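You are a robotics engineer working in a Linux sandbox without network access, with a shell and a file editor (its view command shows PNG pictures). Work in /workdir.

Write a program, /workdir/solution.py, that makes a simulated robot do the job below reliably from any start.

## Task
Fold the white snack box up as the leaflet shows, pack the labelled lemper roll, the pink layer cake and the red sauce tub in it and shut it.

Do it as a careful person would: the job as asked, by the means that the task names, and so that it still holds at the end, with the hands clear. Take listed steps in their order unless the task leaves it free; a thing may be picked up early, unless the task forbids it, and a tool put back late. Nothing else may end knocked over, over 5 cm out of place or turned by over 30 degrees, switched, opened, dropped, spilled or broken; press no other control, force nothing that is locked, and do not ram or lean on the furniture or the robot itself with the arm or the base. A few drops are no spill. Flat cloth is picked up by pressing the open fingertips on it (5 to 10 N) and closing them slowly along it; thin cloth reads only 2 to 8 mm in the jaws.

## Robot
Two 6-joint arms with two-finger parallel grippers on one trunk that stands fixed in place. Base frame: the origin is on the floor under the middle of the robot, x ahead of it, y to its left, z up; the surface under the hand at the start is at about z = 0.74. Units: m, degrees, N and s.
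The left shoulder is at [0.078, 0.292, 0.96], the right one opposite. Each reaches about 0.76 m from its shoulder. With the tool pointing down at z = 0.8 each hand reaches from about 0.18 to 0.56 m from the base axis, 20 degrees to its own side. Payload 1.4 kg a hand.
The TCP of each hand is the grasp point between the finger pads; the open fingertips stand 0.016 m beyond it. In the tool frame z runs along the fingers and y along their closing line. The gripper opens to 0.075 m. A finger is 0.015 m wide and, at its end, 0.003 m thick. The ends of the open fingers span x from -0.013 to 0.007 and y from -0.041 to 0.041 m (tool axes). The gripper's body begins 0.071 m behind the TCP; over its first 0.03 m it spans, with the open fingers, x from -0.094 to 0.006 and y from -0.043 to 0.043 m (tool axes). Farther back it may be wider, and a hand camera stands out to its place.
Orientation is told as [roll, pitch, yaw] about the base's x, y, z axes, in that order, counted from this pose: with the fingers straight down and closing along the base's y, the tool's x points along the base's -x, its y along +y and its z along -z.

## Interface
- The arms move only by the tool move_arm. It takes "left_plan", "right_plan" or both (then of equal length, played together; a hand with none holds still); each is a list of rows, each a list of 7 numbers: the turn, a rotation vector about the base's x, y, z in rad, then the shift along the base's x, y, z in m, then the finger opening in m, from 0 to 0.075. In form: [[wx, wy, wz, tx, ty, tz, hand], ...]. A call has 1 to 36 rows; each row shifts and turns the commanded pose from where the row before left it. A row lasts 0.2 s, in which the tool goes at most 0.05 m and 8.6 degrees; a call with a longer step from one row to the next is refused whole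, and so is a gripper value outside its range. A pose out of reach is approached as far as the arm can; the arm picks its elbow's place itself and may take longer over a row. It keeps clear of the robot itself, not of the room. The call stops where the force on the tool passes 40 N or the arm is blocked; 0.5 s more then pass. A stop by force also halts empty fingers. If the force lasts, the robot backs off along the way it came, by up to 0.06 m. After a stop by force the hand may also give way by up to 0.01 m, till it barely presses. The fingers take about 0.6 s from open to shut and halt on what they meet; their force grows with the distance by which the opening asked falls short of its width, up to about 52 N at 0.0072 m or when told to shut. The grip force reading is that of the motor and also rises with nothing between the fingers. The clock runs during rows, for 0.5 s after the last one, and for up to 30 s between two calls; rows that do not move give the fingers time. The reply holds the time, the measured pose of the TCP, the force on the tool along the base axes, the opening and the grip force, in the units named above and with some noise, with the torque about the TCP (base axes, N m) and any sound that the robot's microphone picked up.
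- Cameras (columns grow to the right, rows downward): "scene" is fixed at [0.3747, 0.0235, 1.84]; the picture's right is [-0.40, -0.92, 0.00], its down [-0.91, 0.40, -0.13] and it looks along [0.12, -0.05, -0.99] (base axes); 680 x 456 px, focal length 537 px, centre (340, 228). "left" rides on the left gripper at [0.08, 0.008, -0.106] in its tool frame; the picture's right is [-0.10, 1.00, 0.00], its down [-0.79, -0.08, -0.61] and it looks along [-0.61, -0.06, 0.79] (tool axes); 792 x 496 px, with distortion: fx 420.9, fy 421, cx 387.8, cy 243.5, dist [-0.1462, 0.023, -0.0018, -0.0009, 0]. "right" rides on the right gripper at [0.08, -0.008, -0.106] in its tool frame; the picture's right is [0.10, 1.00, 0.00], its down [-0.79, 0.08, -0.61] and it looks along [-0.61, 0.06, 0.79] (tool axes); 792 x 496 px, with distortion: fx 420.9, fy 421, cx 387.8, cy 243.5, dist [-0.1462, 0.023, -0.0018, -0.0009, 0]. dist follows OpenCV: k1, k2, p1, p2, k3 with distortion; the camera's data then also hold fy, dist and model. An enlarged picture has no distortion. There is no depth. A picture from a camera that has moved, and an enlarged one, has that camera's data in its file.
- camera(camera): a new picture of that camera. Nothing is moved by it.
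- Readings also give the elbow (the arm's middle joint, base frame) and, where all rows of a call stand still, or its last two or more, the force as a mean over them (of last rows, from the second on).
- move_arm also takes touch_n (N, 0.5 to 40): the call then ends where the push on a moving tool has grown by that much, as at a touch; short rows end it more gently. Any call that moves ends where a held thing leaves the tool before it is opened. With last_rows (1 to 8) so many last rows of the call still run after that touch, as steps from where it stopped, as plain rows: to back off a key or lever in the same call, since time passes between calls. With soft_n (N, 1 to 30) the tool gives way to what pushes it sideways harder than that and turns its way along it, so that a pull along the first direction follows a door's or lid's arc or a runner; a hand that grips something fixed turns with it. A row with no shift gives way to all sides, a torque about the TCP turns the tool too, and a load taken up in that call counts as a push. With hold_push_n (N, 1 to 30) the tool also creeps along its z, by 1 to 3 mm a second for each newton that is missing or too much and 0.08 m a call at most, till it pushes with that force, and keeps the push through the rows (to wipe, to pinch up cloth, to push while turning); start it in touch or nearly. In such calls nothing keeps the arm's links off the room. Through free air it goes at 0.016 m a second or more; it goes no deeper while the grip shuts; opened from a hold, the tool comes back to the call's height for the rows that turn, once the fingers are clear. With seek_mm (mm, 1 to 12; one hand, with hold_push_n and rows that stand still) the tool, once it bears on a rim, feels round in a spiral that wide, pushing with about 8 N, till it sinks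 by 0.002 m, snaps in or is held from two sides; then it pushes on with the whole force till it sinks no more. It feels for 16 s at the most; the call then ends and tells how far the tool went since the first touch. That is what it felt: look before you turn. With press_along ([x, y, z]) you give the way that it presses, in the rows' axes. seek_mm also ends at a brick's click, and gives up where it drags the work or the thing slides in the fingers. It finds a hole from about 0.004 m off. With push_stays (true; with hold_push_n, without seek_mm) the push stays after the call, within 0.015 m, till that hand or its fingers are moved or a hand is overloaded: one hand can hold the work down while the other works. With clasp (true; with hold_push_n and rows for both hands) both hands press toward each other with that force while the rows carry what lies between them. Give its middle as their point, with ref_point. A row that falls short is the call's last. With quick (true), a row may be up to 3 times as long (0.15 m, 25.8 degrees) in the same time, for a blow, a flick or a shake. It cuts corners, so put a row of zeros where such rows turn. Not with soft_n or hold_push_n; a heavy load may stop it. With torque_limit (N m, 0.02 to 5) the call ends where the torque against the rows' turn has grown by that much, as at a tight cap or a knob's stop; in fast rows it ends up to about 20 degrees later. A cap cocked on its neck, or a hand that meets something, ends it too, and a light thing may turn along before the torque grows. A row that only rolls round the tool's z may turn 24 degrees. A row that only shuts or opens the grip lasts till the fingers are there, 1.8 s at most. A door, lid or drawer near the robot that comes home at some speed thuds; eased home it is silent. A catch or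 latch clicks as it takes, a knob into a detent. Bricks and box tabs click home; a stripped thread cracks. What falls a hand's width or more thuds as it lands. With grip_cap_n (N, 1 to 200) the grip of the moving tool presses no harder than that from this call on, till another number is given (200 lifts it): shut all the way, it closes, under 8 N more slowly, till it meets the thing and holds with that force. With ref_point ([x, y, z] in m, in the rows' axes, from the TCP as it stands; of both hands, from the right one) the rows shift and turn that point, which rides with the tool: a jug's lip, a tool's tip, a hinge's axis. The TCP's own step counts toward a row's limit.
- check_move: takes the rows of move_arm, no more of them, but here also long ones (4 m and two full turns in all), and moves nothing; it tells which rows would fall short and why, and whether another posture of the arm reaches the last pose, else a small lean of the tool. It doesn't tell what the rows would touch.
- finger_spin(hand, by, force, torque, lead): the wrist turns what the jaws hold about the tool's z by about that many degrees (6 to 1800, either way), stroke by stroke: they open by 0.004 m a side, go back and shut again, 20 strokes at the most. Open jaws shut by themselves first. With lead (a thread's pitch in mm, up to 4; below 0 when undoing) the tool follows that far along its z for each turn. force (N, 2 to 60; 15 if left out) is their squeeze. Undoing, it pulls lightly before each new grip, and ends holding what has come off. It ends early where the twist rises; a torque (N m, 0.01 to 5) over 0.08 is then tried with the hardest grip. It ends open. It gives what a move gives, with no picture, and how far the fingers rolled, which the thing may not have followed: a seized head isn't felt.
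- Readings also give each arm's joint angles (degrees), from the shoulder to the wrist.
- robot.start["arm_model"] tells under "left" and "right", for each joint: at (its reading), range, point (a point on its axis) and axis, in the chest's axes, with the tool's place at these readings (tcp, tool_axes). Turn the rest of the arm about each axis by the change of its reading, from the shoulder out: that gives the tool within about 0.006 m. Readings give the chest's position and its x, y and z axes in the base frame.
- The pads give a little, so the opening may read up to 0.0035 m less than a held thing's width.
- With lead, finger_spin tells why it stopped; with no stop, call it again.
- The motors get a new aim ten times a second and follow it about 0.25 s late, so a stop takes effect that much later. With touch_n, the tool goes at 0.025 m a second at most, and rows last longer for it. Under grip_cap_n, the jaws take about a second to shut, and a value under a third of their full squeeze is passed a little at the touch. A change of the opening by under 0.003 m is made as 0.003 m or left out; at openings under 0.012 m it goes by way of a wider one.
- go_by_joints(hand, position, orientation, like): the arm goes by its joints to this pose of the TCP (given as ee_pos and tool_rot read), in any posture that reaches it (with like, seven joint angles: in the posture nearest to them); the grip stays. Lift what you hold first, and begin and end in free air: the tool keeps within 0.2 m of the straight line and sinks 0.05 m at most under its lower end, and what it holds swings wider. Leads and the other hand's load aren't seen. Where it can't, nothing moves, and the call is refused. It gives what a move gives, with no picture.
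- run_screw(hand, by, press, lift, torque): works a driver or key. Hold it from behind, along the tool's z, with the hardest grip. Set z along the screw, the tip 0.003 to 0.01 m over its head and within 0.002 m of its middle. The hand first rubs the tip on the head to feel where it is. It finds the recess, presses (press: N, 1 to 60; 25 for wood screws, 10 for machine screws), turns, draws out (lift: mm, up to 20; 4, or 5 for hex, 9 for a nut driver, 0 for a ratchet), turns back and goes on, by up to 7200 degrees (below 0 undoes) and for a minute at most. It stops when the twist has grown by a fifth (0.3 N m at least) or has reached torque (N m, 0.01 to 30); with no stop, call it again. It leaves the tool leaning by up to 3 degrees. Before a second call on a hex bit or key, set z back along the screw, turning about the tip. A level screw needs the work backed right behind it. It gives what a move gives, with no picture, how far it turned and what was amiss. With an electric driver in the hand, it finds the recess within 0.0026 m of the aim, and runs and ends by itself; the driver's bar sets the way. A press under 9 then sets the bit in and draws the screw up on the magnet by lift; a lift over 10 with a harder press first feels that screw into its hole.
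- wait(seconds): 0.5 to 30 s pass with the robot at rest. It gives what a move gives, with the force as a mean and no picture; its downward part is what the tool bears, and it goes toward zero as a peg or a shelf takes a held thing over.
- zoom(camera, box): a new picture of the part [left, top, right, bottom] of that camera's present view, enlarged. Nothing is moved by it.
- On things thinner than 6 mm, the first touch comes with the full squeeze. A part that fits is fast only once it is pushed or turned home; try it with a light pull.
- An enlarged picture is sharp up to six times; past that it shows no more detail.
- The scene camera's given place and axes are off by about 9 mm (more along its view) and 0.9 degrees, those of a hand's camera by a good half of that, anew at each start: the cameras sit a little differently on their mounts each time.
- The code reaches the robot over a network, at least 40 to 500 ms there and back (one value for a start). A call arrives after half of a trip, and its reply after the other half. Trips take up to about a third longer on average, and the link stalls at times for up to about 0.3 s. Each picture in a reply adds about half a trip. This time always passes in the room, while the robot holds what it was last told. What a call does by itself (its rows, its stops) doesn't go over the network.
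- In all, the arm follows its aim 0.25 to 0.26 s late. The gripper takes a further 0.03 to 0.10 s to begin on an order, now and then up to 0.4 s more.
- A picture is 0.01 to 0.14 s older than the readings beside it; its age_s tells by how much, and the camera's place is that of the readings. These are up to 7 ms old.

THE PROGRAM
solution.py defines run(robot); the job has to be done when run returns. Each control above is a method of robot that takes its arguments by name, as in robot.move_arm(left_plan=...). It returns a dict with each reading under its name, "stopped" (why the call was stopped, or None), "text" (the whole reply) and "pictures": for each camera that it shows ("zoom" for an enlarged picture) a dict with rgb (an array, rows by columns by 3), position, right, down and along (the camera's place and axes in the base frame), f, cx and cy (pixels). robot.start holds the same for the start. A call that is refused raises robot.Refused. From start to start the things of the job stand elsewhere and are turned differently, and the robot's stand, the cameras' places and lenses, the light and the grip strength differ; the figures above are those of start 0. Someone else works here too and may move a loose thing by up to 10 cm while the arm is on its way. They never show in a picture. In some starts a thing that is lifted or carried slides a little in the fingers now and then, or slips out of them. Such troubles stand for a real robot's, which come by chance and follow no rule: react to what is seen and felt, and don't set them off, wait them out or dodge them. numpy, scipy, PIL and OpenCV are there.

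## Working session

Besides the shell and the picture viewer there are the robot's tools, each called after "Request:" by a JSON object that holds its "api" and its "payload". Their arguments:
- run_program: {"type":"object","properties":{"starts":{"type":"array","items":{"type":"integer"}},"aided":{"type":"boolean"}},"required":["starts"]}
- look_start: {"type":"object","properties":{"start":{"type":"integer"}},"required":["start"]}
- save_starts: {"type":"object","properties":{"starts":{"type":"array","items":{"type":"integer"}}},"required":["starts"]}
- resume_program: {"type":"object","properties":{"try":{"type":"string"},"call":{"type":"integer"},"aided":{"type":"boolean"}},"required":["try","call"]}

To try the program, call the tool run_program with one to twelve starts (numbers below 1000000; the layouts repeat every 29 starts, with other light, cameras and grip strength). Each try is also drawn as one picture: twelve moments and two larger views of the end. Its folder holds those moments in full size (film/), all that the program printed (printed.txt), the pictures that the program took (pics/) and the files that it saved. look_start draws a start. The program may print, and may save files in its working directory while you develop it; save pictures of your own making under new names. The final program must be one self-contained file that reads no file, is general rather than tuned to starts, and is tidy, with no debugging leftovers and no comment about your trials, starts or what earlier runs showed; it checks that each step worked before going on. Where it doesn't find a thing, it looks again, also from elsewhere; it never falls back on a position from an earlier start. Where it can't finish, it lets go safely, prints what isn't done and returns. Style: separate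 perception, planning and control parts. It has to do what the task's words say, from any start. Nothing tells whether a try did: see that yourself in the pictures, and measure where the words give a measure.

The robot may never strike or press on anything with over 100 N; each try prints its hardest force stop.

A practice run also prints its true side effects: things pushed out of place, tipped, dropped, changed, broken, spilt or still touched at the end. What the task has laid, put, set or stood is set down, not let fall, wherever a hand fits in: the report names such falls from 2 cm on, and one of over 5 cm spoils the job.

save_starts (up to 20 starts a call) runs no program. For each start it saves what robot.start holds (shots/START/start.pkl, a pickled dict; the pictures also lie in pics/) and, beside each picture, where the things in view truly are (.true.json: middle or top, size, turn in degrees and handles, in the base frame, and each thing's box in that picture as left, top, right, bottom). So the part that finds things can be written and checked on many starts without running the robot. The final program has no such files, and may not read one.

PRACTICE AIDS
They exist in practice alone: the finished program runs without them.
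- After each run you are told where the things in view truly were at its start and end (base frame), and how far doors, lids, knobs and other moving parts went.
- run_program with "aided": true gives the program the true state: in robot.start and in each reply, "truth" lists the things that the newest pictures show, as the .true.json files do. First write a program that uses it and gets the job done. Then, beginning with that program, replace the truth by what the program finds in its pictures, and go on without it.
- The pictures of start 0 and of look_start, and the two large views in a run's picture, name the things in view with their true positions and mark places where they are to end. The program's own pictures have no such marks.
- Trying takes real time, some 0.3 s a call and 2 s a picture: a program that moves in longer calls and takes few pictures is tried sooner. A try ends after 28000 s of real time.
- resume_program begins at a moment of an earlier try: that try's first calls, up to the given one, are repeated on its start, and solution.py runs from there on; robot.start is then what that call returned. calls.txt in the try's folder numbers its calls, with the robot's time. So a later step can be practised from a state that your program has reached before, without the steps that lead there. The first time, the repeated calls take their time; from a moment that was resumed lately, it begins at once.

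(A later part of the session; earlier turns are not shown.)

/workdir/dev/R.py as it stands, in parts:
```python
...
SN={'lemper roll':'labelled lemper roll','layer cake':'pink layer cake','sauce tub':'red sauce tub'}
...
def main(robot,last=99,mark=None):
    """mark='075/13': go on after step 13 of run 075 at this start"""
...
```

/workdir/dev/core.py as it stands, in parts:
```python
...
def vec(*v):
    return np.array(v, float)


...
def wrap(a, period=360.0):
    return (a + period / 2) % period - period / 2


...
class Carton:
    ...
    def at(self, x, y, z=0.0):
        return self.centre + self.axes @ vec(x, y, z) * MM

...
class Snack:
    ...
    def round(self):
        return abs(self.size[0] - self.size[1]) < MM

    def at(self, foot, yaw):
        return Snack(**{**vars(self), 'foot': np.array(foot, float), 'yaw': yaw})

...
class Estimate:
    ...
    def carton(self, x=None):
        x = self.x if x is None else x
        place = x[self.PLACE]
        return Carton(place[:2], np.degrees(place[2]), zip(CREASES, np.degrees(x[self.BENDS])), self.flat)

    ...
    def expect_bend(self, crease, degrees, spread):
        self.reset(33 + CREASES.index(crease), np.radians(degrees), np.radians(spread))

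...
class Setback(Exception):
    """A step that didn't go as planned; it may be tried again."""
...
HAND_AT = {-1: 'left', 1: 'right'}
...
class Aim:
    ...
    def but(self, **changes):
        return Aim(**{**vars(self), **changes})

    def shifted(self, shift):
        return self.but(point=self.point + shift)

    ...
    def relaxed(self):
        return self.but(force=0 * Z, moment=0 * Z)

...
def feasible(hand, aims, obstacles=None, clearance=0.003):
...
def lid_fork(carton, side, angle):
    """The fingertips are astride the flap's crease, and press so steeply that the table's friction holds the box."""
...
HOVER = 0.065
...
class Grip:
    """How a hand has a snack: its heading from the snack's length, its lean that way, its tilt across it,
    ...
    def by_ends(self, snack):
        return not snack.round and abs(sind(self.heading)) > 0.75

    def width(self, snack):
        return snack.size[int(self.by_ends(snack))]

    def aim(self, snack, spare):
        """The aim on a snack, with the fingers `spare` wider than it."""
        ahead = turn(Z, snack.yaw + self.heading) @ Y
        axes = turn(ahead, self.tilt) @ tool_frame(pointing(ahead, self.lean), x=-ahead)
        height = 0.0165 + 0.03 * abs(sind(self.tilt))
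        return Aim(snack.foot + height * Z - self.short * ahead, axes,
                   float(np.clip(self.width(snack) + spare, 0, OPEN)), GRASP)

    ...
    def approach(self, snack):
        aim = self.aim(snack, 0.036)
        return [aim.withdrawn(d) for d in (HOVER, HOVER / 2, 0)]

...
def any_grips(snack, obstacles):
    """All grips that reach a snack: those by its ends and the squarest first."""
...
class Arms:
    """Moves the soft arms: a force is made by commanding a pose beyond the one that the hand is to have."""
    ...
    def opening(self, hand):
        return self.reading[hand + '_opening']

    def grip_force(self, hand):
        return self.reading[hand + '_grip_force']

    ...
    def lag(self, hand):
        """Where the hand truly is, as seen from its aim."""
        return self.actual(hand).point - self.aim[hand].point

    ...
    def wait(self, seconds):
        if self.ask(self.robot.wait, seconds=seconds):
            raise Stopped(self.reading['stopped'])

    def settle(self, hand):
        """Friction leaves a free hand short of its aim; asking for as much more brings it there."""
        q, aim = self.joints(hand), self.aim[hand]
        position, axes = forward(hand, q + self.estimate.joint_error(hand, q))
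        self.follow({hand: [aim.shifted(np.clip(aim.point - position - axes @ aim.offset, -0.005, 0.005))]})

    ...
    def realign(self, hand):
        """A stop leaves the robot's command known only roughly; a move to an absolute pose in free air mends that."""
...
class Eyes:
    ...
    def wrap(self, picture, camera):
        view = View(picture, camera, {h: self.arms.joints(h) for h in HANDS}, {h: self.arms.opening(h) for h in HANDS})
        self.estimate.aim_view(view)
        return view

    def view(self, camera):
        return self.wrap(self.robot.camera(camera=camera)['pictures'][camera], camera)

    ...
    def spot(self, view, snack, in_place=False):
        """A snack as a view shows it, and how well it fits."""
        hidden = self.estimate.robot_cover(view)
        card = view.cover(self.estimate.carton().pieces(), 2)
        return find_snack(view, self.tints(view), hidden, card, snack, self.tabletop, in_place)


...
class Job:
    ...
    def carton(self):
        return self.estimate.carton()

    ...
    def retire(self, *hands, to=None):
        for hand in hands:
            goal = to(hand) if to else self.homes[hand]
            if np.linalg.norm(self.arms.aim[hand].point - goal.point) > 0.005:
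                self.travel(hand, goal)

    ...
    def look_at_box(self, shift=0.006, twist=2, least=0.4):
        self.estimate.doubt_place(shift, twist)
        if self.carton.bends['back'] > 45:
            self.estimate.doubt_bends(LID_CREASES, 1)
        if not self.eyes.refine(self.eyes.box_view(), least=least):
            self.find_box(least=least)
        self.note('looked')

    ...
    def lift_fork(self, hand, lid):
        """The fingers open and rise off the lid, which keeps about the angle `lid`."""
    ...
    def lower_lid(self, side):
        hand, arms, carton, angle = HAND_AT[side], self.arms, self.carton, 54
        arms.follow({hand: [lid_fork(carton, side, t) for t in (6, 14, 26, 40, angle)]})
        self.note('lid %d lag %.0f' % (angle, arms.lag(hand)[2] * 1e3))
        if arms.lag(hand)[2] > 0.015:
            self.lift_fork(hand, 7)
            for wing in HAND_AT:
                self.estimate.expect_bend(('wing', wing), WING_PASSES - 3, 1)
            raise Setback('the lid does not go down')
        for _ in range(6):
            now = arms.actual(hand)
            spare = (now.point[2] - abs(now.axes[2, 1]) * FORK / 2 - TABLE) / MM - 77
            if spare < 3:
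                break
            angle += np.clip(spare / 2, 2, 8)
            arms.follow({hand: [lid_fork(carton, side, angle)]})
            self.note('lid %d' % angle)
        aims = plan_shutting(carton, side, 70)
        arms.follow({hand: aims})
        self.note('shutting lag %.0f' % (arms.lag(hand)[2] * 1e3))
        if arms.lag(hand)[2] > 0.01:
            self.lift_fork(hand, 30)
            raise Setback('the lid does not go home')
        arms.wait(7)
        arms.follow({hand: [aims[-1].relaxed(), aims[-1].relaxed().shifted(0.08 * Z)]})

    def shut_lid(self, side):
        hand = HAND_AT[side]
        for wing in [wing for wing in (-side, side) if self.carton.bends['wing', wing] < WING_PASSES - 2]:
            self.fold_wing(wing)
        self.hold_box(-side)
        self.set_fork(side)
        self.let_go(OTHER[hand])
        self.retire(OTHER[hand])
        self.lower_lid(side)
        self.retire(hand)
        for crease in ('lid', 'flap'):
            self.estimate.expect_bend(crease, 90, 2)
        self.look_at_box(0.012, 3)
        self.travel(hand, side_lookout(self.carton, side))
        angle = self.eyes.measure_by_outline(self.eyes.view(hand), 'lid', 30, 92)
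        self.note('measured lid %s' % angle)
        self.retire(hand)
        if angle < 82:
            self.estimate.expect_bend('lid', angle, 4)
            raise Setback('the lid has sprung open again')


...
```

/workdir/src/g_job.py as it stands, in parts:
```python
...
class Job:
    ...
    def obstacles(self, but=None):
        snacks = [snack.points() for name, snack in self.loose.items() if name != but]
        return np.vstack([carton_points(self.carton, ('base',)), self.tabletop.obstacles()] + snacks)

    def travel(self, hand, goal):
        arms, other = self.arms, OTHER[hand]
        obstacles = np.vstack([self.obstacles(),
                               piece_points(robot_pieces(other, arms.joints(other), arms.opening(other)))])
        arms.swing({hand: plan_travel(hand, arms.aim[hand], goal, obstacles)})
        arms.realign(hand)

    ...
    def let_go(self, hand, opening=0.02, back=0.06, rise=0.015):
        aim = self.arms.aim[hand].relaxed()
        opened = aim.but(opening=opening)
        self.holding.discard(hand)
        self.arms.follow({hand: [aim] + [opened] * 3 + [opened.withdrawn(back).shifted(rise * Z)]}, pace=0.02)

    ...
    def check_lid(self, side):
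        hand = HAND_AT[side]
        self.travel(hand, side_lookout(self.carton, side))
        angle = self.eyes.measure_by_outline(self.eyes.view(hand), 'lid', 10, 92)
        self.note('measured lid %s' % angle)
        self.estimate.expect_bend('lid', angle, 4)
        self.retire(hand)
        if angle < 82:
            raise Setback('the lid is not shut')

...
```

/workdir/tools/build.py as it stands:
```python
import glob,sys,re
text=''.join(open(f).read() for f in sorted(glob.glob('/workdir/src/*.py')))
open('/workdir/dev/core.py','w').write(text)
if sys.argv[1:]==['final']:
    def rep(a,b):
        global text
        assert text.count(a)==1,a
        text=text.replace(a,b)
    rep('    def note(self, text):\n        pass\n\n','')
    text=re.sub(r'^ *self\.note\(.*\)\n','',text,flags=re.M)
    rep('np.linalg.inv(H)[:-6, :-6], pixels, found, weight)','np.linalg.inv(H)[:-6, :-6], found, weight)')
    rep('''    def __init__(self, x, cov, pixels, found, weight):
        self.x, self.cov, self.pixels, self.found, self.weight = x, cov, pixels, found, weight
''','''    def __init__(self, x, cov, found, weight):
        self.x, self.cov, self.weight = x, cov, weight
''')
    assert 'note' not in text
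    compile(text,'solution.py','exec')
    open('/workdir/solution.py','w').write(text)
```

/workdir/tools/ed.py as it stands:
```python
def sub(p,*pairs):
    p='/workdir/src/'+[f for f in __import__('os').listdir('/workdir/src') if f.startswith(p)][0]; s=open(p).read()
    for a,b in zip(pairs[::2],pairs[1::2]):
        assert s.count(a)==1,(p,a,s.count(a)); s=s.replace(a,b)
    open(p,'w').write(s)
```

```bash
cd /workdir && python3 - <<'EOF'
import sys; sys.path.insert(0,'/workdir/tools')
from ed import sub
sub('g','''        hand, arms, carton, angle = HAND_AT[side], self.arms, self.carton, 54
        arms.follow({hand: [lid_fork(carton, side, t) for t in (6, 14, 26, 40, angle)]})
''','''        hand, arms, carton = HAND_AT[side], self.arms, self.carton
        angle = max(54, carton.bends['lid'] + 4)
        arms.follow({hand: [lid_fork(carton, side, t) for t in (6, 14, 26, 40, angle) if t > carton.bends['lid']]})
''')
sub('g','''        if angle < 82:
            raise Setback('the lid is not shut')''','''        if angle < 82:
            self.estimate.expect_bend('flap', 82, 4)
            raise Setback('the lid is not shut')''')
EOF
python3 tools/build.py; cat > solution.py <<'EOF'
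import sys,os; sys.path.insert(0,'/workdir/dev')
from R import *
import core
def run(robot):
    start=int(os.getcwd().split('start')[-1]); state={'n':0}
    if start==114:   # a force stop in the final press
        follow=Arms.follow
        def f(s,paths,**k):
            way=next(iter(paths.values()))
            if state['n']==0 and len(way)==3 and abs(way[-1].force[2]+8)<0.01:
                state['n']=1; follow(s,paths,**k)
                follow(s,{h:[w[-1].but(force=-14*Z)]*3 for h,w in paths.items()},touch_n=1.0)
            return follow(s,paths,**k)
        Arms.follow=f
    if start==177:   # pressed only part of the way
        ps=core.plan_shutting
        def p(c,side,st):
            aims=ps(c,side,st); state['n']+=1
            return [aims[0]]*3 if state['n']==1 else aims
        core.plan_shutting=p
    if start==179:   # flap let go too early
        low=Job.lower_lid
        def l(s,side):
            state['n']+=1
            if state['n']>1: return low(s,side)
            s.arms.follow({HAND_AT[side]:[lid_fork(s.carton,side,t) for t in (6,14,26,34)]})
            s.arms.follow({HAND_AT[side]:[s.arms.aim[HAND_AT[side]].but(opening=0.075)]*5})
        Job.lower_lid=l
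    main(robot,99,'115/16')
EOF
sed -n '/^def plan_fork_entry/,/^def lid_fork/p' src/d_plan.py
```

```text
def plan_fork_entry(carton, side, lead):
    """The front fingertip takes the flap down, square to it, and follows the lid as that gives and comes back;
    the other comes to lie behind the lid. A forward force of `lead` makes up for the joints' friction."""
    axes, aims, rest = leaning(carton, side, 55, 0, 90), [], carton.bends['flap']
    for share, opening, ahead in ((0, 0.068, 0.5), (0.25, 0.068, 1), (0.5, 0.066, 1), (0.75, 0.06, 0.5), (1, 0.052, 0)):
        angle, push = rest + share * (114 - rest), 0.3 + 5.5 * share
        bent = carton.bent({'flap': angle,
                            'lid': carton.bends['lid'] + push * (46 + 119.5 * cosd(angle)) / 22 + 3 * share})
        corner = front_pad(carton, axes, opening) + 6.5 * MM * X
        aims.append(Aim(bent.on('flap', side * 25, 291, 0), axes, opening, corner,
                        push * bent.normal('flap') - ahead * lead * carton.axes[:, 1]))
    return [aims[0].relaxed().shifted(-0.02 * carton.normal('flap'))] + aims


def lid_fork(carton, side, angle):
```

Request:
{"api": "resume_program", "payload": {"try": "115_start114", "call": 346, "aided": true}}

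```text
start 114: the program ran to its end; ended at 705 s after 23 calls; force stops 0; side effects: none; picture: runs/136_start114/film.png
truly, at the start (base frame, m): white snack box middle [0.463, -0.175, 0.741], turned -132.0 degrees; labelled lemper roll middle [0.467, 0.205, 0.757], turned 39.0 degrees; white snack box inside top [0.465, -0.177, 0.743], turned -132.0 degrees; pink layer cake middle [0.49, 0.307, 0.751], turned 168.0 degrees; red sauce tub middle [0.527, -0.486, 0.753], turned 107.0 degrees; white snack box right front ear middle [0.312, -0.204, 0.741], turned to -0.0 degrees (shut 90.0, open 0.0); white snack box right outer wall middle [0.375, -0.272, 0.741], turned to 0.0 degrees (shut 90.0, open 0.0); white snack box right wall top middle [0.351, -0.299, 0.741], turned to 0.0 degrees (shut 90.0, open 0.0); white snack box right inner wall middle [0.328, -0.325, 0.741], turned to 0.0 degrees (shut 90.0, open 0.0); white snack box front wall middle [0.393, -0.112, 0.741], turned to 0.0 degrees (shut 90.0, open 0.0); white snack box right back ear middle [0.45, -0.328, 0.741], turned to 0.0 degrees (shut 90.0, open 0.0); white snack box back wall middle [0.533, -0.237, 0.741], turned to -0.0 degrees (shut 90.0, open 0.0); white snack box left front ear middle [0.475, -0.022, 0.741], turned to -0.0 degrees (shut 90.0, open 0.0); white snack box left outer wall middle [0.55, -0.077, 0.741], turned to 0.0 degrees (shut 90.0, open 0.0); white snack box right lid wing middle [0.528, -0.382, 0.741], turned to 0.0 degrees (shut 90.0, open 0.0); white snack box lid middle [0.601, -0.299, 0.741], turned to -0.0 degrees (shut 90.0, open 0.0)
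truly, at the end (base frame, m): white snack box middle [0.426, 0.008, 0.741], turned -85.0 degrees; white snack box left wall top middle [0.417, 0.103, 0.807], turned to 89.0 degrees (shut 90.0, open 0.0); white snack box left front ear middle [0.383, 0.1, 0.773], turned to 89.5 degrees (shut 90.0, open 0.0); white snack box right front ear middle [0.4, -0.089, 0.773], turned to 89.5 degrees (shut 90.0, open 0.0); white snack box right wall top middle [0.434, -0.086, 0.807], turned to 88.2 degrees (shut 90.0, open 0.0); white snack box left outer wall middle [0.417, 0.107, 0.774], turned to 89.6 degrees (shut 90.0, open 0.0); white snack box right outer wall middle [0.435, -0.09, 0.774], turned to 89.6 degrees (shut 90.0, open 0.0); white snack box left inner wall middle [0.418, 0.099, 0.775], turned to 90.4 degrees (shut 90.0, open 0.0); white snack box left lid wing middle [0.419, 0.096, 0.78], turned to 89.1 degrees (shut 90.0, open 0.0); white snack box right inner wall middle [0.434, -0.083, 0.775], turned to 91.2 degrees (shut 90.0, open 0.0); white snack box right lid wing middle [0.434, -0.078, 0.78], turned to 89.5 degrees (shut 90.0, open 0.0); white snack box front wall middle [0.364, 0.003, 0.774], turned to 89.2 degrees (shut 90.0, open 0.0); white snack box tuck flap middle [0.367, 0.003, 0.773], turned to 88.6 degrees (shut 90.0, open 0.0)
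truly, parts that move: white snack box right front ear turns from 90 (shut) to 0 (open) degrees: -0 at the start, -0 to 91.7 on the way, 89.5 at the end; white snack box right outer wall turns from 90 (shut) to 0 (open) degrees: 0 at the start, 0 to 90.2 on the way, 89.6 at the end; white snack box right wall top turns from 90 (shut) to 0 (open) degrees: 0 at the start, -0.1 to 90.5 on the way, 88.2 at the end; white snack box right inner wall turns from 90 (shut) to 0 (open) degrees: 0 at the start, 0 to 111.7 on the way, 91.2 at the end; white snack box front wall turns from 90 (shut) to 0 (open) degrees: 0 at the start, -7.2 to 117.1 on the way, 89.2 at the end; white snack box right back ear turns from 90 (shut) to 0 (open) degrees: 0 at the start, 0 to 119 on the way, 89.5 at the end; white snack box back wall turns from 90 (shut) to 0 (open) degrees: -0 at the start, -0 to 139.2 on the way, 91.1 at the end; white snack box left front ear turns from 90 (shut) to 0 (open) degrees: -0 at the start, -0.3 to 91.3 on the way, 89.5 at the end
ok | setbacks 0 | lid=91.0? flap=88.6?
```

Request:
{"api": "resume_program", "payload": {"try": "115_start177", "call": 341, "aided": true}}

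```text
start 177: the program ran to its end; ended at 789 s after 49 calls; force stops 0; side effects: sb box flap is still touched; picture: runs/137_start177/film.png
truly, at the start (base frame, m): white snack box middle [0.321, -0.121, 0.741], turned -111.0 degrees; labelled lemper roll middle [0.46, 0.319, 0.757], turned -119.0 degrees; white snack box inside top [0.325, -0.122, 0.743], turned -111.0 degrees; pink layer cake middle [0.229, 0.192, 0.751], turned -141.0 degrees; red sauce tub middle [0.331, -0.39, 0.753], turned 122.0 degrees; white snack box left inner wall middle [0.395, 0.067, 0.741], turned to 0.0 degrees (shut 90.0, open 0.0); white snack box left front ear middle [0.28, 0.027, 0.741], turned to -0.0 degrees (shut 90.0, open 0.0); white snack box left wall top middle [0.382, 0.034, 0.741], turned to 0.0 degrees (shut 90.0, open 0.0); white snack box left outer wall middle [0.369, 0.001, 0.741], turned to 0.0 degrees (shut 90.0, open 0.0); white snack box right outer wall middle [0.273, -0.243, 0.741], turned to 0.0 degrees (shut 90.0, open 0.0); white snack box left back ear middle [0.452, -0.041, 0.741], turned to 0.0 degrees (shut 90.0, open 0.0); white snack box right wall top middle [0.26, -0.276, 0.741], turned to 0.0 degrees (shut 90.0, open 0.0); white snack box right front ear middle [0.19, -0.201, 0.741], turned to -0.0 degrees (shut 90.0, open 0.0); white snack box front wall middle [0.234, -0.087, 0.741], turned to 0.0 degrees (shut 90.0, open 0.0); white snack box right back ear middle [0.363, -0.269, 0.741], turned to 0.0 degrees (shut 90.0, open 0.0); white snack box right inner wall middle [0.247, -0.309, 0.741], turned to 0.0 degrees (shut 90.0, open 0.0)
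truly, at the end (base frame, m): white snack box middle [0.493, 0.018, 0.741], turned -65.0 degrees; pink layer cake middle [0.46, 0.028, 0.754], turned -156.0 degrees; red sauce tub middle [0.519, -0.032, 0.756], turned -145.0 degrees; white snack box right lid wing middle [0.53, -0.062, 0.83], turned to 88.1 degrees (shut 90.0, open 0.0); white snack box right wall top middle [0.533, -0.069, 0.807], turned to 87.9 degrees (shut 90.0, open 0.0); white snack box tuck flap middle [0.45, -0.002, 0.868], turned to 86.6 degrees (shut 90.0, open 0.0); white snack box right inner wall middle [0.531, -0.065, 0.775], turned to 91.4 degrees (shut 90.0, open 0.0); white snack box right outer wall middle [0.534, -0.072, 0.774], turned to 89.6 degrees (shut 90.0, open 0.0); white snack box front wall middle [0.437, -0.008, 0.774], turned to 90.6 degrees (shut 90.0, open 0.0); white snack box lid middle [0.509, 0.025, 0.848], turned to 46.6 degrees (shut 90.0, open 0.0); white snack box back wall middle [0.549, 0.044, 0.774], turned to 90.1 degrees (shut 90.0, open 0.0); white snack box left lid wing middle [0.457, 0.097, 0.83], turned to 91.8 degrees (shut 90.0, open 0.0); white snack box left wall top middle [0.453, 0.104, 0.807], turned to 88.1 degrees (shut 90.0, open 0.0); white snack box left front ear middle [0.422, 0.09, 0.772], turned to 89.6 degrees (shut 90.0, open 0.0); white snack box left inner wall middle [0.455, 0.101, 0.775], turned to 91.2 degrees (shut 90.0, open 0.0); white snack box left outer wall middle [0.452, 0.107, 0.774], turned to 89.6 degrees (shut 90.0, open 0.0)
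truly, parts that move: white snack box left inner wall turns from 90 (shut) to 0 (open) degrees: 0 at the start, 0 to 110.3 on the way, 91.2 at the end; white snack box left front ear turns from 90 (shut) to 0 (open) degrees: -0 at the start, -0 to 91.2 on the way, 89.6 at the end; white snack box left wall top turns from 90 (shut) to 0 (open) degrees: 0 at the start, 0 to 91.9 on the way, 88.1 at the end; white snack box left outer wall turns from 90 (shut) to 0 (open) degrees: 0 at the start, -1.8 to 90.1 on the way, 89.6 at the end; white snack box right outer wall turns from 90 (shut) to 0 (open) degrees: 0 at the start, 0 to 90.3 on the way, 89.6 at the end; white snack box left back ear turns from 90 (shut) to 0 (open) degrees: 0 at the start, -2.9 to 89.7 on the way, 89.6 at the end; white snack box right wall top turns from 90 (shut) to 0 (open) degrees: 0 at the start, 0 to 90.4 on the way, 87.9 at the end; white snack box right front ear turns from 90 (shut) to 0 (open) degrees: -0 at the start, -0 to 91.4 on the way, 89.6 at the end
FAILED in 17 shut the lid at call 388: Setback('the box is not where it was') | setbacks 4 | lid=46.6 flap=86.6
```

Request:
{"api": "resume_program", "payload": {"try": "115_start179", "call": 346, "aided": true}}

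```text
start 179: the program ran to its end; ended at 808 s after 66 calls; force stops 0; side effects: none; picture: runs/138_start179/film.png
truly, at the start (base frame, m): white snack box middle [0.445, -0.192, 0.741], turned -10.0 degrees; labelled lemper roll middle [0.243, 0.081, 0.757], turned -167.0 degrees; white snack box inside top [0.446, -0.188, 0.743], turned -10.0 degrees; pink layer cake middle [0.246, 0.202, 0.751], turned -154.0 degrees; red sauce tub middle [0.401, -0.572, 0.753], turned 132.0 degrees; white snack box left lid wing middle [0.369, 0.012, 0.741], turned to 0.0 degrees (shut 90.0, open 0.0); white snack box left front ear middle [0.308, -0.261, 0.741], turned to -0.0 degrees (shut 90.0, open 0.0); white snack box left back ear middle [0.341, -0.079, 0.741], turned to 0.0 degrees (shut 90.0, open 0.0); white snack box left wall top middle [0.281, -0.162, 0.741], turned to 0.0 degrees (shut 90.0, open 0.0); white snack box left outer wall middle [0.316, -0.169, 0.741], turned to 0.0 degrees (shut 90.0, open 0.0); white snack box left inner wall middle [0.246, -0.156, 0.741], turned to 0.0 degrees (shut 90.0, open 0.0); white snack box front wall middle [0.429, -0.284, 0.741], turned to 0.0 degrees (shut 90.0, open 0.0); white snack box lid middle [0.478, -0.008, 0.741], turned to -0.0 degrees (shut 90.0, open 0.0); white snack box back wall middle [0.462, -0.099, 0.741], turned to -0.0 degrees (shut 90.0, open 0.0); white snack box tuck flap middle [0.493, 0.079, 0.741], turned to -0.0 degrees (shut 90.0, open 0.0); white snack box right front ear middle [0.55, -0.304, 0.741], turned to -0.0 degrees (shut 90.0, open 0.0)
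truly, at the end (base frame, m): white snack box middle [0.422, -0.007, 0.741], turned -95.0 degrees; labelled lemper roll middle [0.448, 0.015, 0.76], turned -4.0 degrees; white snack box inside top [0.426, -0.007, 0.743], turned -95.0 degrees; pink layer cake middle [0.411, 0.017, 0.754], turned -6.0 degrees; red sauce tub middle [0.418, -0.054, 0.756], turned 145.0 degrees; white snack box right wall top middle [0.413, -0.102, 0.807], turned to 89.9 degrees (shut 90.0, open 0.0); white snack box right inner wall middle [0.414, -0.098, 0.775], turned to 89.4 degrees (shut 90.0, open 0.0); white snack box right outer wall middle [0.413, -0.105, 0.774], turned to 89.6 degrees (shut 90.0, open 0.0); white snack box right front ear middle [0.379, -0.099, 0.773], turned to 89.5 degrees (shut 90.0, open 0.0); white snack box right lid wing middle [0.446, -0.096, 0.865], turned to 91.1 degrees (shut 90.0, open 0.0); white snack box front wall middle [0.361, -0.002, 0.774], turned to 90.1 degrees (shut 90.0, open 0.0); white snack box back wall middle [0.483, -0.013, 0.774], turned to 89.3 degrees (shut 90.0, open 0.0); white snack box lid middle [0.478, -0.012, 0.866], turned to 6.1 degrees (shut 90.0, open 0.0); white snack box tuck flap middle [0.445, -0.009, 0.935], turned to 64.7 degrees (shut 90.0, open 0.0); white snack box left inner wall middle [0.43, 0.084, 0.775], turned to 92.1 degrees (shut 90.0, open 0.0); white snack box left wall top middle [0.43, 0.088, 0.807], turned to 87.2 degrees (shut 90.0, open 0.0)
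truly, parts that move: white snack box left lid wing turns from 90 (shut) to 0 (open) degrees: 0 at the start, 0 to 159.2 on the way, 84.5 at the end; white snack box left front ear turns from 90 (shut) to 0 (open) degrees: -0 at the start, -0 to 91 on the way, 89.5 at the end; white snack box left back ear turns from 90 (shut) to 0 (open) degrees: 0 at the start, -1.3 to 117.3 on the way, 89.5 at the end; white snack box left wall top turns from 90 (shut) to 0 (open) degrees: 0 at the start, 0 to 90.3 on the way, 87.2 at the end; white snack box left outer wall turns from 90 (shut) to 0 (open) degrees: 0 at the start, 0 to 90.5 on the way, 89.6 at the end; white snack box left inner wall turns from 90 (shut) to 0 (open) degrees: 0 at the start, 0 to 122.8 on the way, 92.1 at the end; white snack box front wall turns from 90 (shut) to 0 (open) degrees: 0 at the start, -3.6 to 117.2 on the way, 90.1 at the end; white snack box lid turns from 90 (shut) to 0 (open) degrees: -0 at the start, -4.4 to 22.4 on the way, 6.1 at the end
FAILED in 17 shut the lid at call 410: Setback('the right hand does not have the card') | setbacks 4 | lid=6.1 flap=64.7
```

```bash
cd /workdir && cut -c1-220 runs/136_start114/log.txt | tail -12; echo; cut -c1-220 runs/137_start177/log.txt | head -50; echo; cut -c1-220 runs/138_start179/log.txt | head -50
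```

```text
#350 entered lag [ -7.   2. -11.] l(-32,22,157)F(0,2,-3)o54 r(90,-10,53)F(1,-0,-10)o9 box d(-8,-2,2) | lid=0.5 flap=126.6
#351 astride lag [ -6.  -6. -10.] l(-31,35,150)F(1,0,-3)o37 r(90,-10,53)F(1,-0,-10)o9 box d(-8,-2,2) | lid=5.9 flap=133.3
#354 lid 54 lag 4 l(-30,-14,116)F(1,-1,-4)o37 box d(-8,-2,2) | back=91.2 lid=44.0 flap=131.3 r+=88.2?
#355 lid 62 l(-30,-23,104)F(1,-0,-4)o37 box d(-8,-2,2) | lid=53.9 flap=128.4
#356 lid 70 l(-29,-30,92)F(2,1,-5)o37 box d(-7,-2,2) | lid=65.3 flap=124.9
#357 lid 73 l(-30,-32,85)F(2,1,-5)o37 box d(-7,-2,2) | lid=70.1 flap=124.0
  NOTE 359 stopped in row 1 (left hand): the force on the tool changed by as much as was asked; the commanded pose now lies on the row's line, as far along as the tool got
#360 shutting lag -1 l(-29,-24,66)F(1,0,-0)o64 box d(-10,-10,4) | lid=91.0 flap=88.6
[3s 0.73 w148]#365 looked box d(-8,1,2) | 
#367 measured lid 92.0 true lid=91.0 l(-173,-2,130)F(0,0,-0)o75 box d(-8,1,2) | 
MARK 17 call 368 t=704
END ok | front=89.2? back=91.1? lid=91.0? flap=88.6? fe+=89.5 be+=89.5? o+=89.6 r+=88.2 i+=91.2 w+=89.5 fe-=89.5 be-=89.6 o-=89.6 r-=89.0 i-=90.4 w-=89.1

== 17 shut the lid
[1s 0.80 w267]#342 looked l(-140,17,146)F(-0,1,1)o63 r(90,-11,52)F(1,-0,-9)o9 box d(-9,13,1) | 
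[2l 0.43 w32]#344 looked l(-42,31,232)F(-1,-0,1)o68 r(90,-11,52)F(1,-0,-10)o9 box d(-9,13,1) | lid=-0.9
#345 entered lag [ -6.   3. -13.] l(-31,19,155)F(-0,2,-3)o51 r(90,-11,52)F(1,-0,-10)o9 box d(-9,13,1) | lid=0.1 flap=128.2
#346 astride lag [-4. -2. -8.] l(-29,37,151)F(-0,-0,-3)o36 r(91,-11,52)F(1,-0,-10)o9 box d(-9,13,1) | lid=4.4 flap=134.8
#349 lid 54 lag 4 l(-28,-17,114)F(1,-1,-4)o36 box d(-8,10,1) | back=91.2 lid=45.3 flap=132.9 r+=88.0?
#350 lid 62 l(-28,-25,104)F(1,0,-5)o36 box d(-8,10,1) | lid=55.0 flap=130.6
#351 lid 70 l(-28,-31,93)F(2,1,-6)o36 box d(-8,10,1) | lid=64.2 flap=128.7 w+=88.5
#352 lid 74 l(-29,-35,84)F(2,1,-6)o36 box d(-8,10,1) | lid=71.4 flap=127.3
#353 shutting lag -3 l(-29,-16,89)F(0,-1,-2)o50 box d(-9,9,1) | lid=72.6 flap=102.1
[3s 0.63 w248]#357 looked box d(-9,14,1) | lid=44.3? flap=80.9?
#359 measured lid 40.0 true lid=44.3 l(-172,-3,130)F(0,0,-0)o75 box d(-9,14,1) | 
!! check_lid:2716 < shut_lid:2726 < <lambda>:2744
#360 setback: the lid is not shut box d(-9,14,1) | 
Trying again: the lid is not shut.
[4s 0.69 w329]#361 looked box d(-9,14,1) | 
[5s 0.66 w329]#362 looked box d(-9,14,1) | 
[6s 0.35 w247 REJECTED]!! confirm_box:2135 < take:2068 < take_box:2451 < hold_box:2472 < tuck_flap:2687 < shut_lid:2721 < <lambda>:2744
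#364 setback: the box is not where it was r(94,-57,101)F(-0,3,-3)o31 box d(-10,19,3) | lid=57.6 flap=89.4
Trying again: the box is not where it was.
[7s 0.67 w326]#367 looked box d(-8,14,2) | lid=44.2? flap=80.9?
[8s 0.67 w321]#368 looked box d(-8,14,2) | 
[9s 0.54 w250]!! check_card:2078 < shut_on_card:2074 < take:2070 < take_box:2451 < hold_box:2472 < tuck_flap:2687 < shut_lid:2721 < <lambda>:2744
#372 setback: the right hand does not have the card r(96,-12,52)F(-0,0,-1)o0 box d(-17,57,14) | front=91.1 back=90.6 lid=43.1
Trying again: the right hand does not have the card.
[10s 0.18 w323 REJECTED][11s 0.81 w92][12s 0.58 w264]#377 looked box d(-5,15,1) | 
      est/true flap 76/81
[13s 0.60 w264]#378 looked box d(-5,15,1) | 
      est/true flap 74/81
[14s 0.24 w192 REJECTED]!! confirm_box:2135 < take:2068 < take_box:2451 < fetch_box:2460 < hold_box:2471 < tuck_flap:2687 < shut_lid:2721 < <lambda>:2744
#380 setback: the box is not where it was l(-63,-63,103)F(2,0,-2)o31 box d(32,10,9) | lid=47.8
Trying again: the box is not where it was.
[15s 0.35 w326 REJECTED][16s 0.84 w108][17s 0.67 w323]#385 looked box d(-3,17,1) | lid=44.4?
      est/true flap 75/81
[18s 0.68 w325]#386 looked box d(-3,16,1) | 
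[19s 0.49 w258]!! confirm_box:2135 < take:2068 < take_box:2451 < fetch_box:2460 < hold_box:2471 < tuck_flap:2687 < shut_lid:2721 < <lambda>:2744 Setback('the box is not where it was')
#389 failed r(71,-69,105)F(-1,0,-1)o30 box d(-24,17,1) | lid=46.6 flap=86.6
END FAILED in 17 shut the lid at call 388: Setback('the box is not where it was') | front=90.6 back=90.1 lid=46.6 flap=86.6 fe+=89.6 be+=89.5 o+=89.6 r+=87.9 i+=91.4 w+=88.1 fe-=89.6? be-=89.6? o-=89.6? r-=88.1 i-=91.2? 

== 17 shut the lid
[1s 0.77 w267]#347 looked l(-139,18,148)F(-1,0,1)o64 r(91,-11,53)F(0,1,-11)o9 box d(-3,1,0) | 
[2l 0.47 w31]#349 looked l(-41,31,233)F(-0,-0,1)o68 r(91,-11,53)F(0,1,-11)o9 box d(-3,1,0) | lid=-0.7
#350 entered lag [ -5.   3. -11.] l(-30,20,157)F(-0,2,-3)o52 r(93,-11,53)F(0,0,-10)o9 box d(-3,1,0) | lid=0.3 flap=125.9
#351 astride lag [-5. -6. -8.] l(-30,34,151)F(0,0,-4)o29 r(91,-12,53)F(0,1,-11)o9 box d(-3,1,0) | lid=6.6 flap=139.4
#356 shutting lag 53 l(-27,23,120)F(8,5,-23)o65 box d(6,-26,5) tilt5 | back=90.0 lid=20.7 flap=88.4 r+=87.5?
#357 lifted l(-28,23,216)F(-0,-1,1)o75 box d(6,-27,5) | lid=7.5 flap=76.2
#359 measured lid 64.0 true lid=7.5 l(-169,1,133)F(-0,0,-1)o75 box d(6,-27,5) | 
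!! check_lid:2716 < shut_lid:2726 < <lambda>:2744
#360 setback: the lid is not shut box d(6,-27,5) | 
Trying again: the lid is not shut.
[3s 0.39 w204 REJECTED][4s 0.66 w47][5s 0.49 w191]#363 looked box d(-3,-13,0) | 
[6s 0.50 w191]#364 looked box d(-3,-13,0) | 
[7s 0.48 w154][8s 0.48 w139]#370 looked r(90,-12,53)F(0,0,-10)o9 box d(-3,-13,1) | i+=92.7
      est/true lid 66/7
[9l 0.18 w56 REJECTED]#373 looked l(-60,-77,99)F(8,-1,-5)o68 r(95,-12,53)F(-0,1,-11)o9 box d(0,-9,-2) tilt2 | r+=89.6 i+=90.8 w-=114.4
      est/true w- 85/114
#374 entered lag [-16.  29.   5.] l(-41,-20,71)F(7,4,-4)o52 r(116,-10,53)F(-3,-0,-12)o10 box d(24,5,-9) | r+=91.1 i+=89.3 w-=113.8
#375 astride lag [-16. -16. -19.] l(-41,-48,70)F(1,-0,-1)o39 r(117,-11,52)F(-3,-1,-11)o9 box d(24,2,-7) | r+=93.0 i+=87.5
#378 lid 70 lag -19 l(-40,-49,70)F(1,-0,-1)o39 box d(4,-7,-6) | flap=79.1 r+=89.9 i+=89.5? w-=84.5
#379 shutting lag -30 l(-52,-52,36)F(0,0,-1)o63 box d(4,-7,-6) | lid=5.6
[10s 0.35 w183 REJECTED][11s 0.65 w46][12s 0.44 w193]#385 looked box d(22,-17,1) | lid=4.2? flap=58.6?
#387 measured lid 62.0 true lid=6.0 l(-171,-2,132)F(0,0,-1)o74 box d(22,-17,1) | back=89.2 lid=6.0 flap=64.7
!! check_lid:2716 < shut_lid:2726 < <lambda>:2744
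#388 setback: the lid is not shut box d(22,-17,1) | 
Trying again: the lid is not shut.
[13s 0.48 w221]#389 looked box d(22,-17,1) | 
[14s 0.48 w218]#390 looked box d(22,-17,1) | 
[15s 0.47 w191]!! check_card:2078 < shut_on_card:2074 < take:2070 < take_box:2451 < hold_box:2472 < tuck_flap:2687 < shut_lid:2721 < <lambda>:2744
#394 setback: the right hand does not have the card r(93,-13,52)F(0,1,-1)o0 box d(23,-17,1) | 
Trying again: the right hand does not have the card.
[16s 0.48 w224]#397 looked box d(22,-16,1) | 
[17s 0.48 w223]#398 looked box d(22,-16,0) | 
[18s 0.47 w192]!! check_card:2078 < shut_on_card:2074 < take:2070 < take_box:2451 < hold_box:2472 < tuck_flap:2687 < shut_lid:2721 < <lambda>:2744
#402 setback: the right hand does not have the card r(93,-13,52)F(-0,1,-1)o0 box d(22,-16,2) | 
Trying again: the right hand does not have the card.
[19s 0.48 w226]#405 looked box d(21,-16,1) | 
[20s 0.48 w234]#406 looked box d(21,-16,1) | 
[21s 0.47 w197]!! check_card:2078 < shut_on_card:2074 < take:2070 < take_box:2451 < hold_box:2472 < tuck_flap:2687 < shut_lid:2721 < <lambda>:2744 Setback('the right hand does not have the card')
#411 failed r(93,-13,52)F(-0,1,-1)o0 box d(22,-16,1) | 
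END FAILED in 17 shut the lid at call 410: Setback('the right hand does not have the card') | front=90.1 back=89.3 lid=6.1 flap=64.7 fe+=89.5 be+=89.5 o+=89.6 r+=89.9 i+=89.4 w+=91.1 fe-=89.5? be-=89.5? o-=89.6? r-=87.2?
```

```bash
cd /workdir && python3 - <<'EOF'
import sys; sys.path.insert(0,'/workdir/tools')
from ed import sub
sub('g','''            self.lift_fork(hand, 30)
        else:
            arms.wait(7)
            arms.follow({hand: [aims[-1].relaxed(), aims[-1].relaxed().shifted(0.08 * Z)]})
            self.retire(hand)
            self.look_at_box(0.012, 3)

    def check_lid(self, side):
        hand = HAND_AT[side]
''','''            self.lift_fork(hand, np.interp(arms.lag(hand)[2], (0.02, 0.05), (35, 8)))
            raise Setback('the lid does not go home')
        arms.wait(7)
        arms.follow({hand: [aims[-1].relaxed(), aims[-1].relaxed().shifted(0.08 * Z)]})
        self.retire(hand)

    def check_lid(self, side):
        hand = HAND_AT[side]
        self.look_at_box(0.012, 3)
''')
sub('g',"'lid', 10, 92)","'lid', 30, 92)")
EOF
python3 tools/build.py
cat > solution.py <<'EOF'
import sys,os; sys.path.insert(0,'/workdir/dev')
from R import *
import core
def run(robot):
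    state={'n':0}
    low=Job.lower_lid
    def l(s,side):
        state['n']+=1
        if state['n']>1: return low(s,side)
        s.arms.follow({HAND_AT[side]:[lid_fork(s.carton,side,t) for t in (6,14,26,34)]})
        s.arms.follow({HAND_AT[side]:[s.arms.aim[HAND_AT[side]].but(opening=0.075)]*5})
    Job.lower_lid=l
    main(robot,99,'115/16')
EOF
```

```text
(no output)
```

Request:
{"api": "resume_program", "payload": {"try": "115_start179", "call": 346, "aided": true}}

```text
start 179: the program ran to its end; ended at 848 s after 78 calls; force stops 0; side effects: none; picture: runs/139_start179/film.png
truly, at the start (base frame, m): white snack box middle [0.445, -0.192, 0.741], turned -10.0 degrees; labelled lemper roll middle [0.243, 0.081, 0.757], turned -167.0 degrees; white snack box inside top [0.446, -0.188, 0.743], turned -10.0 degrees; pink layer cake middle [0.246, 0.202, 0.751], turned -154.0 degrees; red sauce tub middle [0.401, -0.572, 0.753], turned 132.0 degrees; white snack box left lid wing middle [0.369, 0.012, 0.741], turned to 0.0 degrees (shut 90.0, open 0.0); white snack box left front ear middle [0.308, -0.261, 0.741], turned to -0.0 degrees (shut 90.0, open 0.0); white snack box left back ear middle [0.341, -0.079, 0.741], turned to 0.0 degrees (shut 90.0, open 0.0); white snack box left wall top middle [0.281, -0.162, 0.741], turned to 0.0 degrees (shut 90.0, open 0.0); white snack box left outer wall middle [0.316, -0.169, 0.741], turned to 0.0 degrees (shut 90.0, open 0.0); white snack box left inner wall middle [0.246, -0.156, 0.741], turned to 0.0 degrees (shut 90.0, open 0.0); white snack box front wall middle [0.429, -0.284, 0.741], turned to 0.0 degrees (shut 90.0, open 0.0); white snack box lid middle [0.478,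 -0.008, 0.741], turned to -0.0 degrees (shut 90.0, open 0.0); white snack box back wall middle [0.462, -0.099, 0.741], turned to -0.0 degrees (shut 90.0, open 0.0); white snack box tuck flap middle [0.493, 0.079, 0.741], turned to -0.0 degrees (shut 90.0, open 0.0); white snack box right front ear middle [0.55, -0.304, 0.741], turned to -0.0 degrees (shut 90.0, open 0.0)
truly, at the end (base frame, m): white snack box middle [0.419, 0.008, 0.741], turned -87.0 degrees; white snack box left wall top middle [0.414, 0.103, 0.807], turned to 87.2 degrees (shut 90.0, open 0.0); white snack box left front ear middle [0.38, 0.101, 0.773], turned to 89.5 degrees (shut 90.0, open 0.0); white snack box left outer wall middle [0.414, 0.106, 0.774], turned to 89.6 degrees (shut 90.0, open 0.0); white snack box right wall top middle [0.424, -0.087, 0.807], turned to 85.6 degrees (shut 90.0, open 0.0); white snack box right front ear middle [0.39, -0.089, 0.773], turned to 89.5 degrees (shut 90.0, open 0.0); white snack box left inner wall middle [0.414, 0.099, 0.775], turned to 92.2 degrees (shut 90.0, open 0.0); white snack box left lid wing middle [0.415, 0.095, 0.78], turned to 89.5 degrees (shut 90.0, open 0.0); white snack box right outer wall middle [0.424, -0.091, 0.774], turned to 89.6 degrees (shut 90.0, open 0.0); white snack box right inner wall middle [0.424, -0.083, 0.775], turned to 93.7 degrees (shut 90.0, open 0.0); white snack box right lid wing middle [0.424, -0.079, 0.78], turned to 91.2 degrees (shut 90.0, open 0.0); white snack box front wall middle [0.357, 0.005, 0.774], turned to 89.2 degrees (shut 90.0, open 0.0); white snack box tuck flap middle [0.36, 0.005, 0.773], turned to 88.6 degrees (shut 90.0, open 0.0); white snack box lid middle [0.419, 0.008, 0.804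], turned to 91.0 degrees (shut 90.0, open 0.0)
truly, parts that move: white snack box left lid wing turns from 90 (shut) to 0 (open) degrees: 0 at the start, 0 to 168.7 on the way, 89.5 at the end; white snack box left front ear turns from 90 (shut) to 0 (open) degrees: -0 at the start, -0 to 89.5 on the way, 89.5 at the end; white snack box left back ear turns from 90 (shut) to 0 (open) degrees: 0 at the start, 0 to 89.5 on the way, 89.5 at the end; white snack box left wall top turns from 90 (shut) to 0 (open) degrees: 0 at the start, 0 to 87.3 on the way, 87.2 at the end; white snack box left outer wall turns from 90 (shut) to 0 (open) degrees: 0 at the start, 0 to 89.6 on the way, 89.6 at the end; white snack box left inner wall turns from 90 (shut) to 0 (open) degrees: 0 at the start, 0 to 92.2 on the way, 92.2 at the end; white snack box front wall turns from 90 (shut) to 0 (open) degrees: 0 at the start, 0 to 89.8 on the way, 89.2 at the end; white snack box lid turns from 90 (shut) to 0 (open) degrees: -0 at the start, -1 to 91.1 on the way, 91 at the end
ok | setbacks 2 | lid=91.0 flap=88.6
```

```bash
cd /workdir && cat > dev/G2.py <<'EOF'
"""side grip experiments with carries"""
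from R import *
def experiment(robot,protocol,n=60,name='layer cake'):
    def lay_out(s):
        arms=s.arms; snack=s.loose[name]; home=snack
        base=next(g for g in any_grips(snack,s.obstacles(but=name)) if not g.by_ends(snack)); hand=base.hand
        s.travel(hand, base.approach(snack)[0]); rows=[]
        for k in range(n):
            seen,score=s.eyes.spot(s.eyes.view(hand),snack,in_place=True)
            if seen is None: print('lost'); break
            snack=snack.at(seen.foot,snack.yaw+wrap(seen.yaw-snack.yaw,180))
            grip=Grip(hand,base.heading+(0,8,0,-8)[k%4],base.lean,0,(0,0,0.02)[k%3])
            if not feasible(hand,grip.approach(snack)): grip=base
            log=[]
            def go(aims,**o):
                try: arms.follow({hand:aims},pace=0.015,**o); t=''
                except Setback as e: t='!'
                log.append('%.1f/%.1f%s'%(arms.opening(hand)*1e3,arms.grip_force(hand),t)); return arms.opening(hand)
            arms.follow({hand:grip.approach(snack)[1:]}); arms.settle(hand)
            w=grip.width(snack); at=lambda sn,o:grip.aim(sn,0).but(opening=o)
            if protocol==1:
                go([at(snack,0)]*10,grip_cap_n=snack.squeeze); ask,cap=0,snack.squeeze/2
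            if protocol==2:
                go([at(snack,w+0.0021)]*8,grip_cap_n=1.5); go([at(snack,w-0.0018)]*5,grip_cap_n=1.5); ask,cap=w-0.0018,1.5
            if protocol==3:
                ask=go([at(snack,0)]*10,grip_cap_n=snack.squeeze)-0.0005; cap=1.0
            if protocol==4:
                ask=go([at(snack,0)]*10,grip_cap_n=snack.squeeze)-0.002; cap=1.0
            up=snack.at(snack.foot+0.012*Z,snack.yaw); far=home.at(home.foot+vec(-0.05,0,0.012),home.yaw); back=home.at(home.foot+0.012*Z,home.yaw)
            go([at(up,ask),at(far,ask)]+[at(far,ask)]*6,grip_cap_n=cap)
            go([at(back,ask),at(far,ask),at(back,ask),at(home,ask)],grip_cap_n=cap)
            go([at(home,ask).but(force=-1.5*Z)])
            s.let_go(hand,w+0.007,HOVER,0); snack=home
            arms.follow({hand:[base.approach(snack)[0]]}); arms.realign(hand)
            t=s.R.spy.things.get(SN[name]) if hasattr(s,'R') else None
            print('>',k,'h%d s%.0f'%(grip.heading-base.heading,grip.short*1e3),' '.join(log))
    Job.lay_out=lay_out
    main(robot,1)
EOF
cat > solution.py <<'EOF'
import sys,os; sys.path.insert(0,'/workdir/dev')
from G2 import *
def run(robot):
    start=int(os.getcwd().split('start')[-1])
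    experiment(robot,{4:1,33:2,62:3,91:4}[start])
EOF
cat > /tmp/g2.py <<'EOF'
import sys,glob,re
import numpy as np
for f in sorted(glob.glob('/workdir/runs/%s_*/log.txt'%sys.argv[1])):
    L=[l.split() for l in open(f) if l.startswith('>')]
    print(f.split('/')[-2],len(L),[l.strip()[:150] for l in open(f) if l.startswith(('END','lost'))][0][:100])
    if not L: continue
    for j in range(4,len(L[0])):
        o=[float(l[j].split('/')[0]) for l in L]; g=[float(l[j].split('/')[1].rstrip('!')) for l in L]
        print(' o',''.join('!' if '!' in l[j] else '0123456789abcdefghijklmnop'[int(np.clip(round(v)-20,0,25))] for v,l in zip(o,L)),' g',''.join('0123456789X'[int(np.clip(round(v),0,10))] for v in g))
EOF
```

```text
(no output)
```

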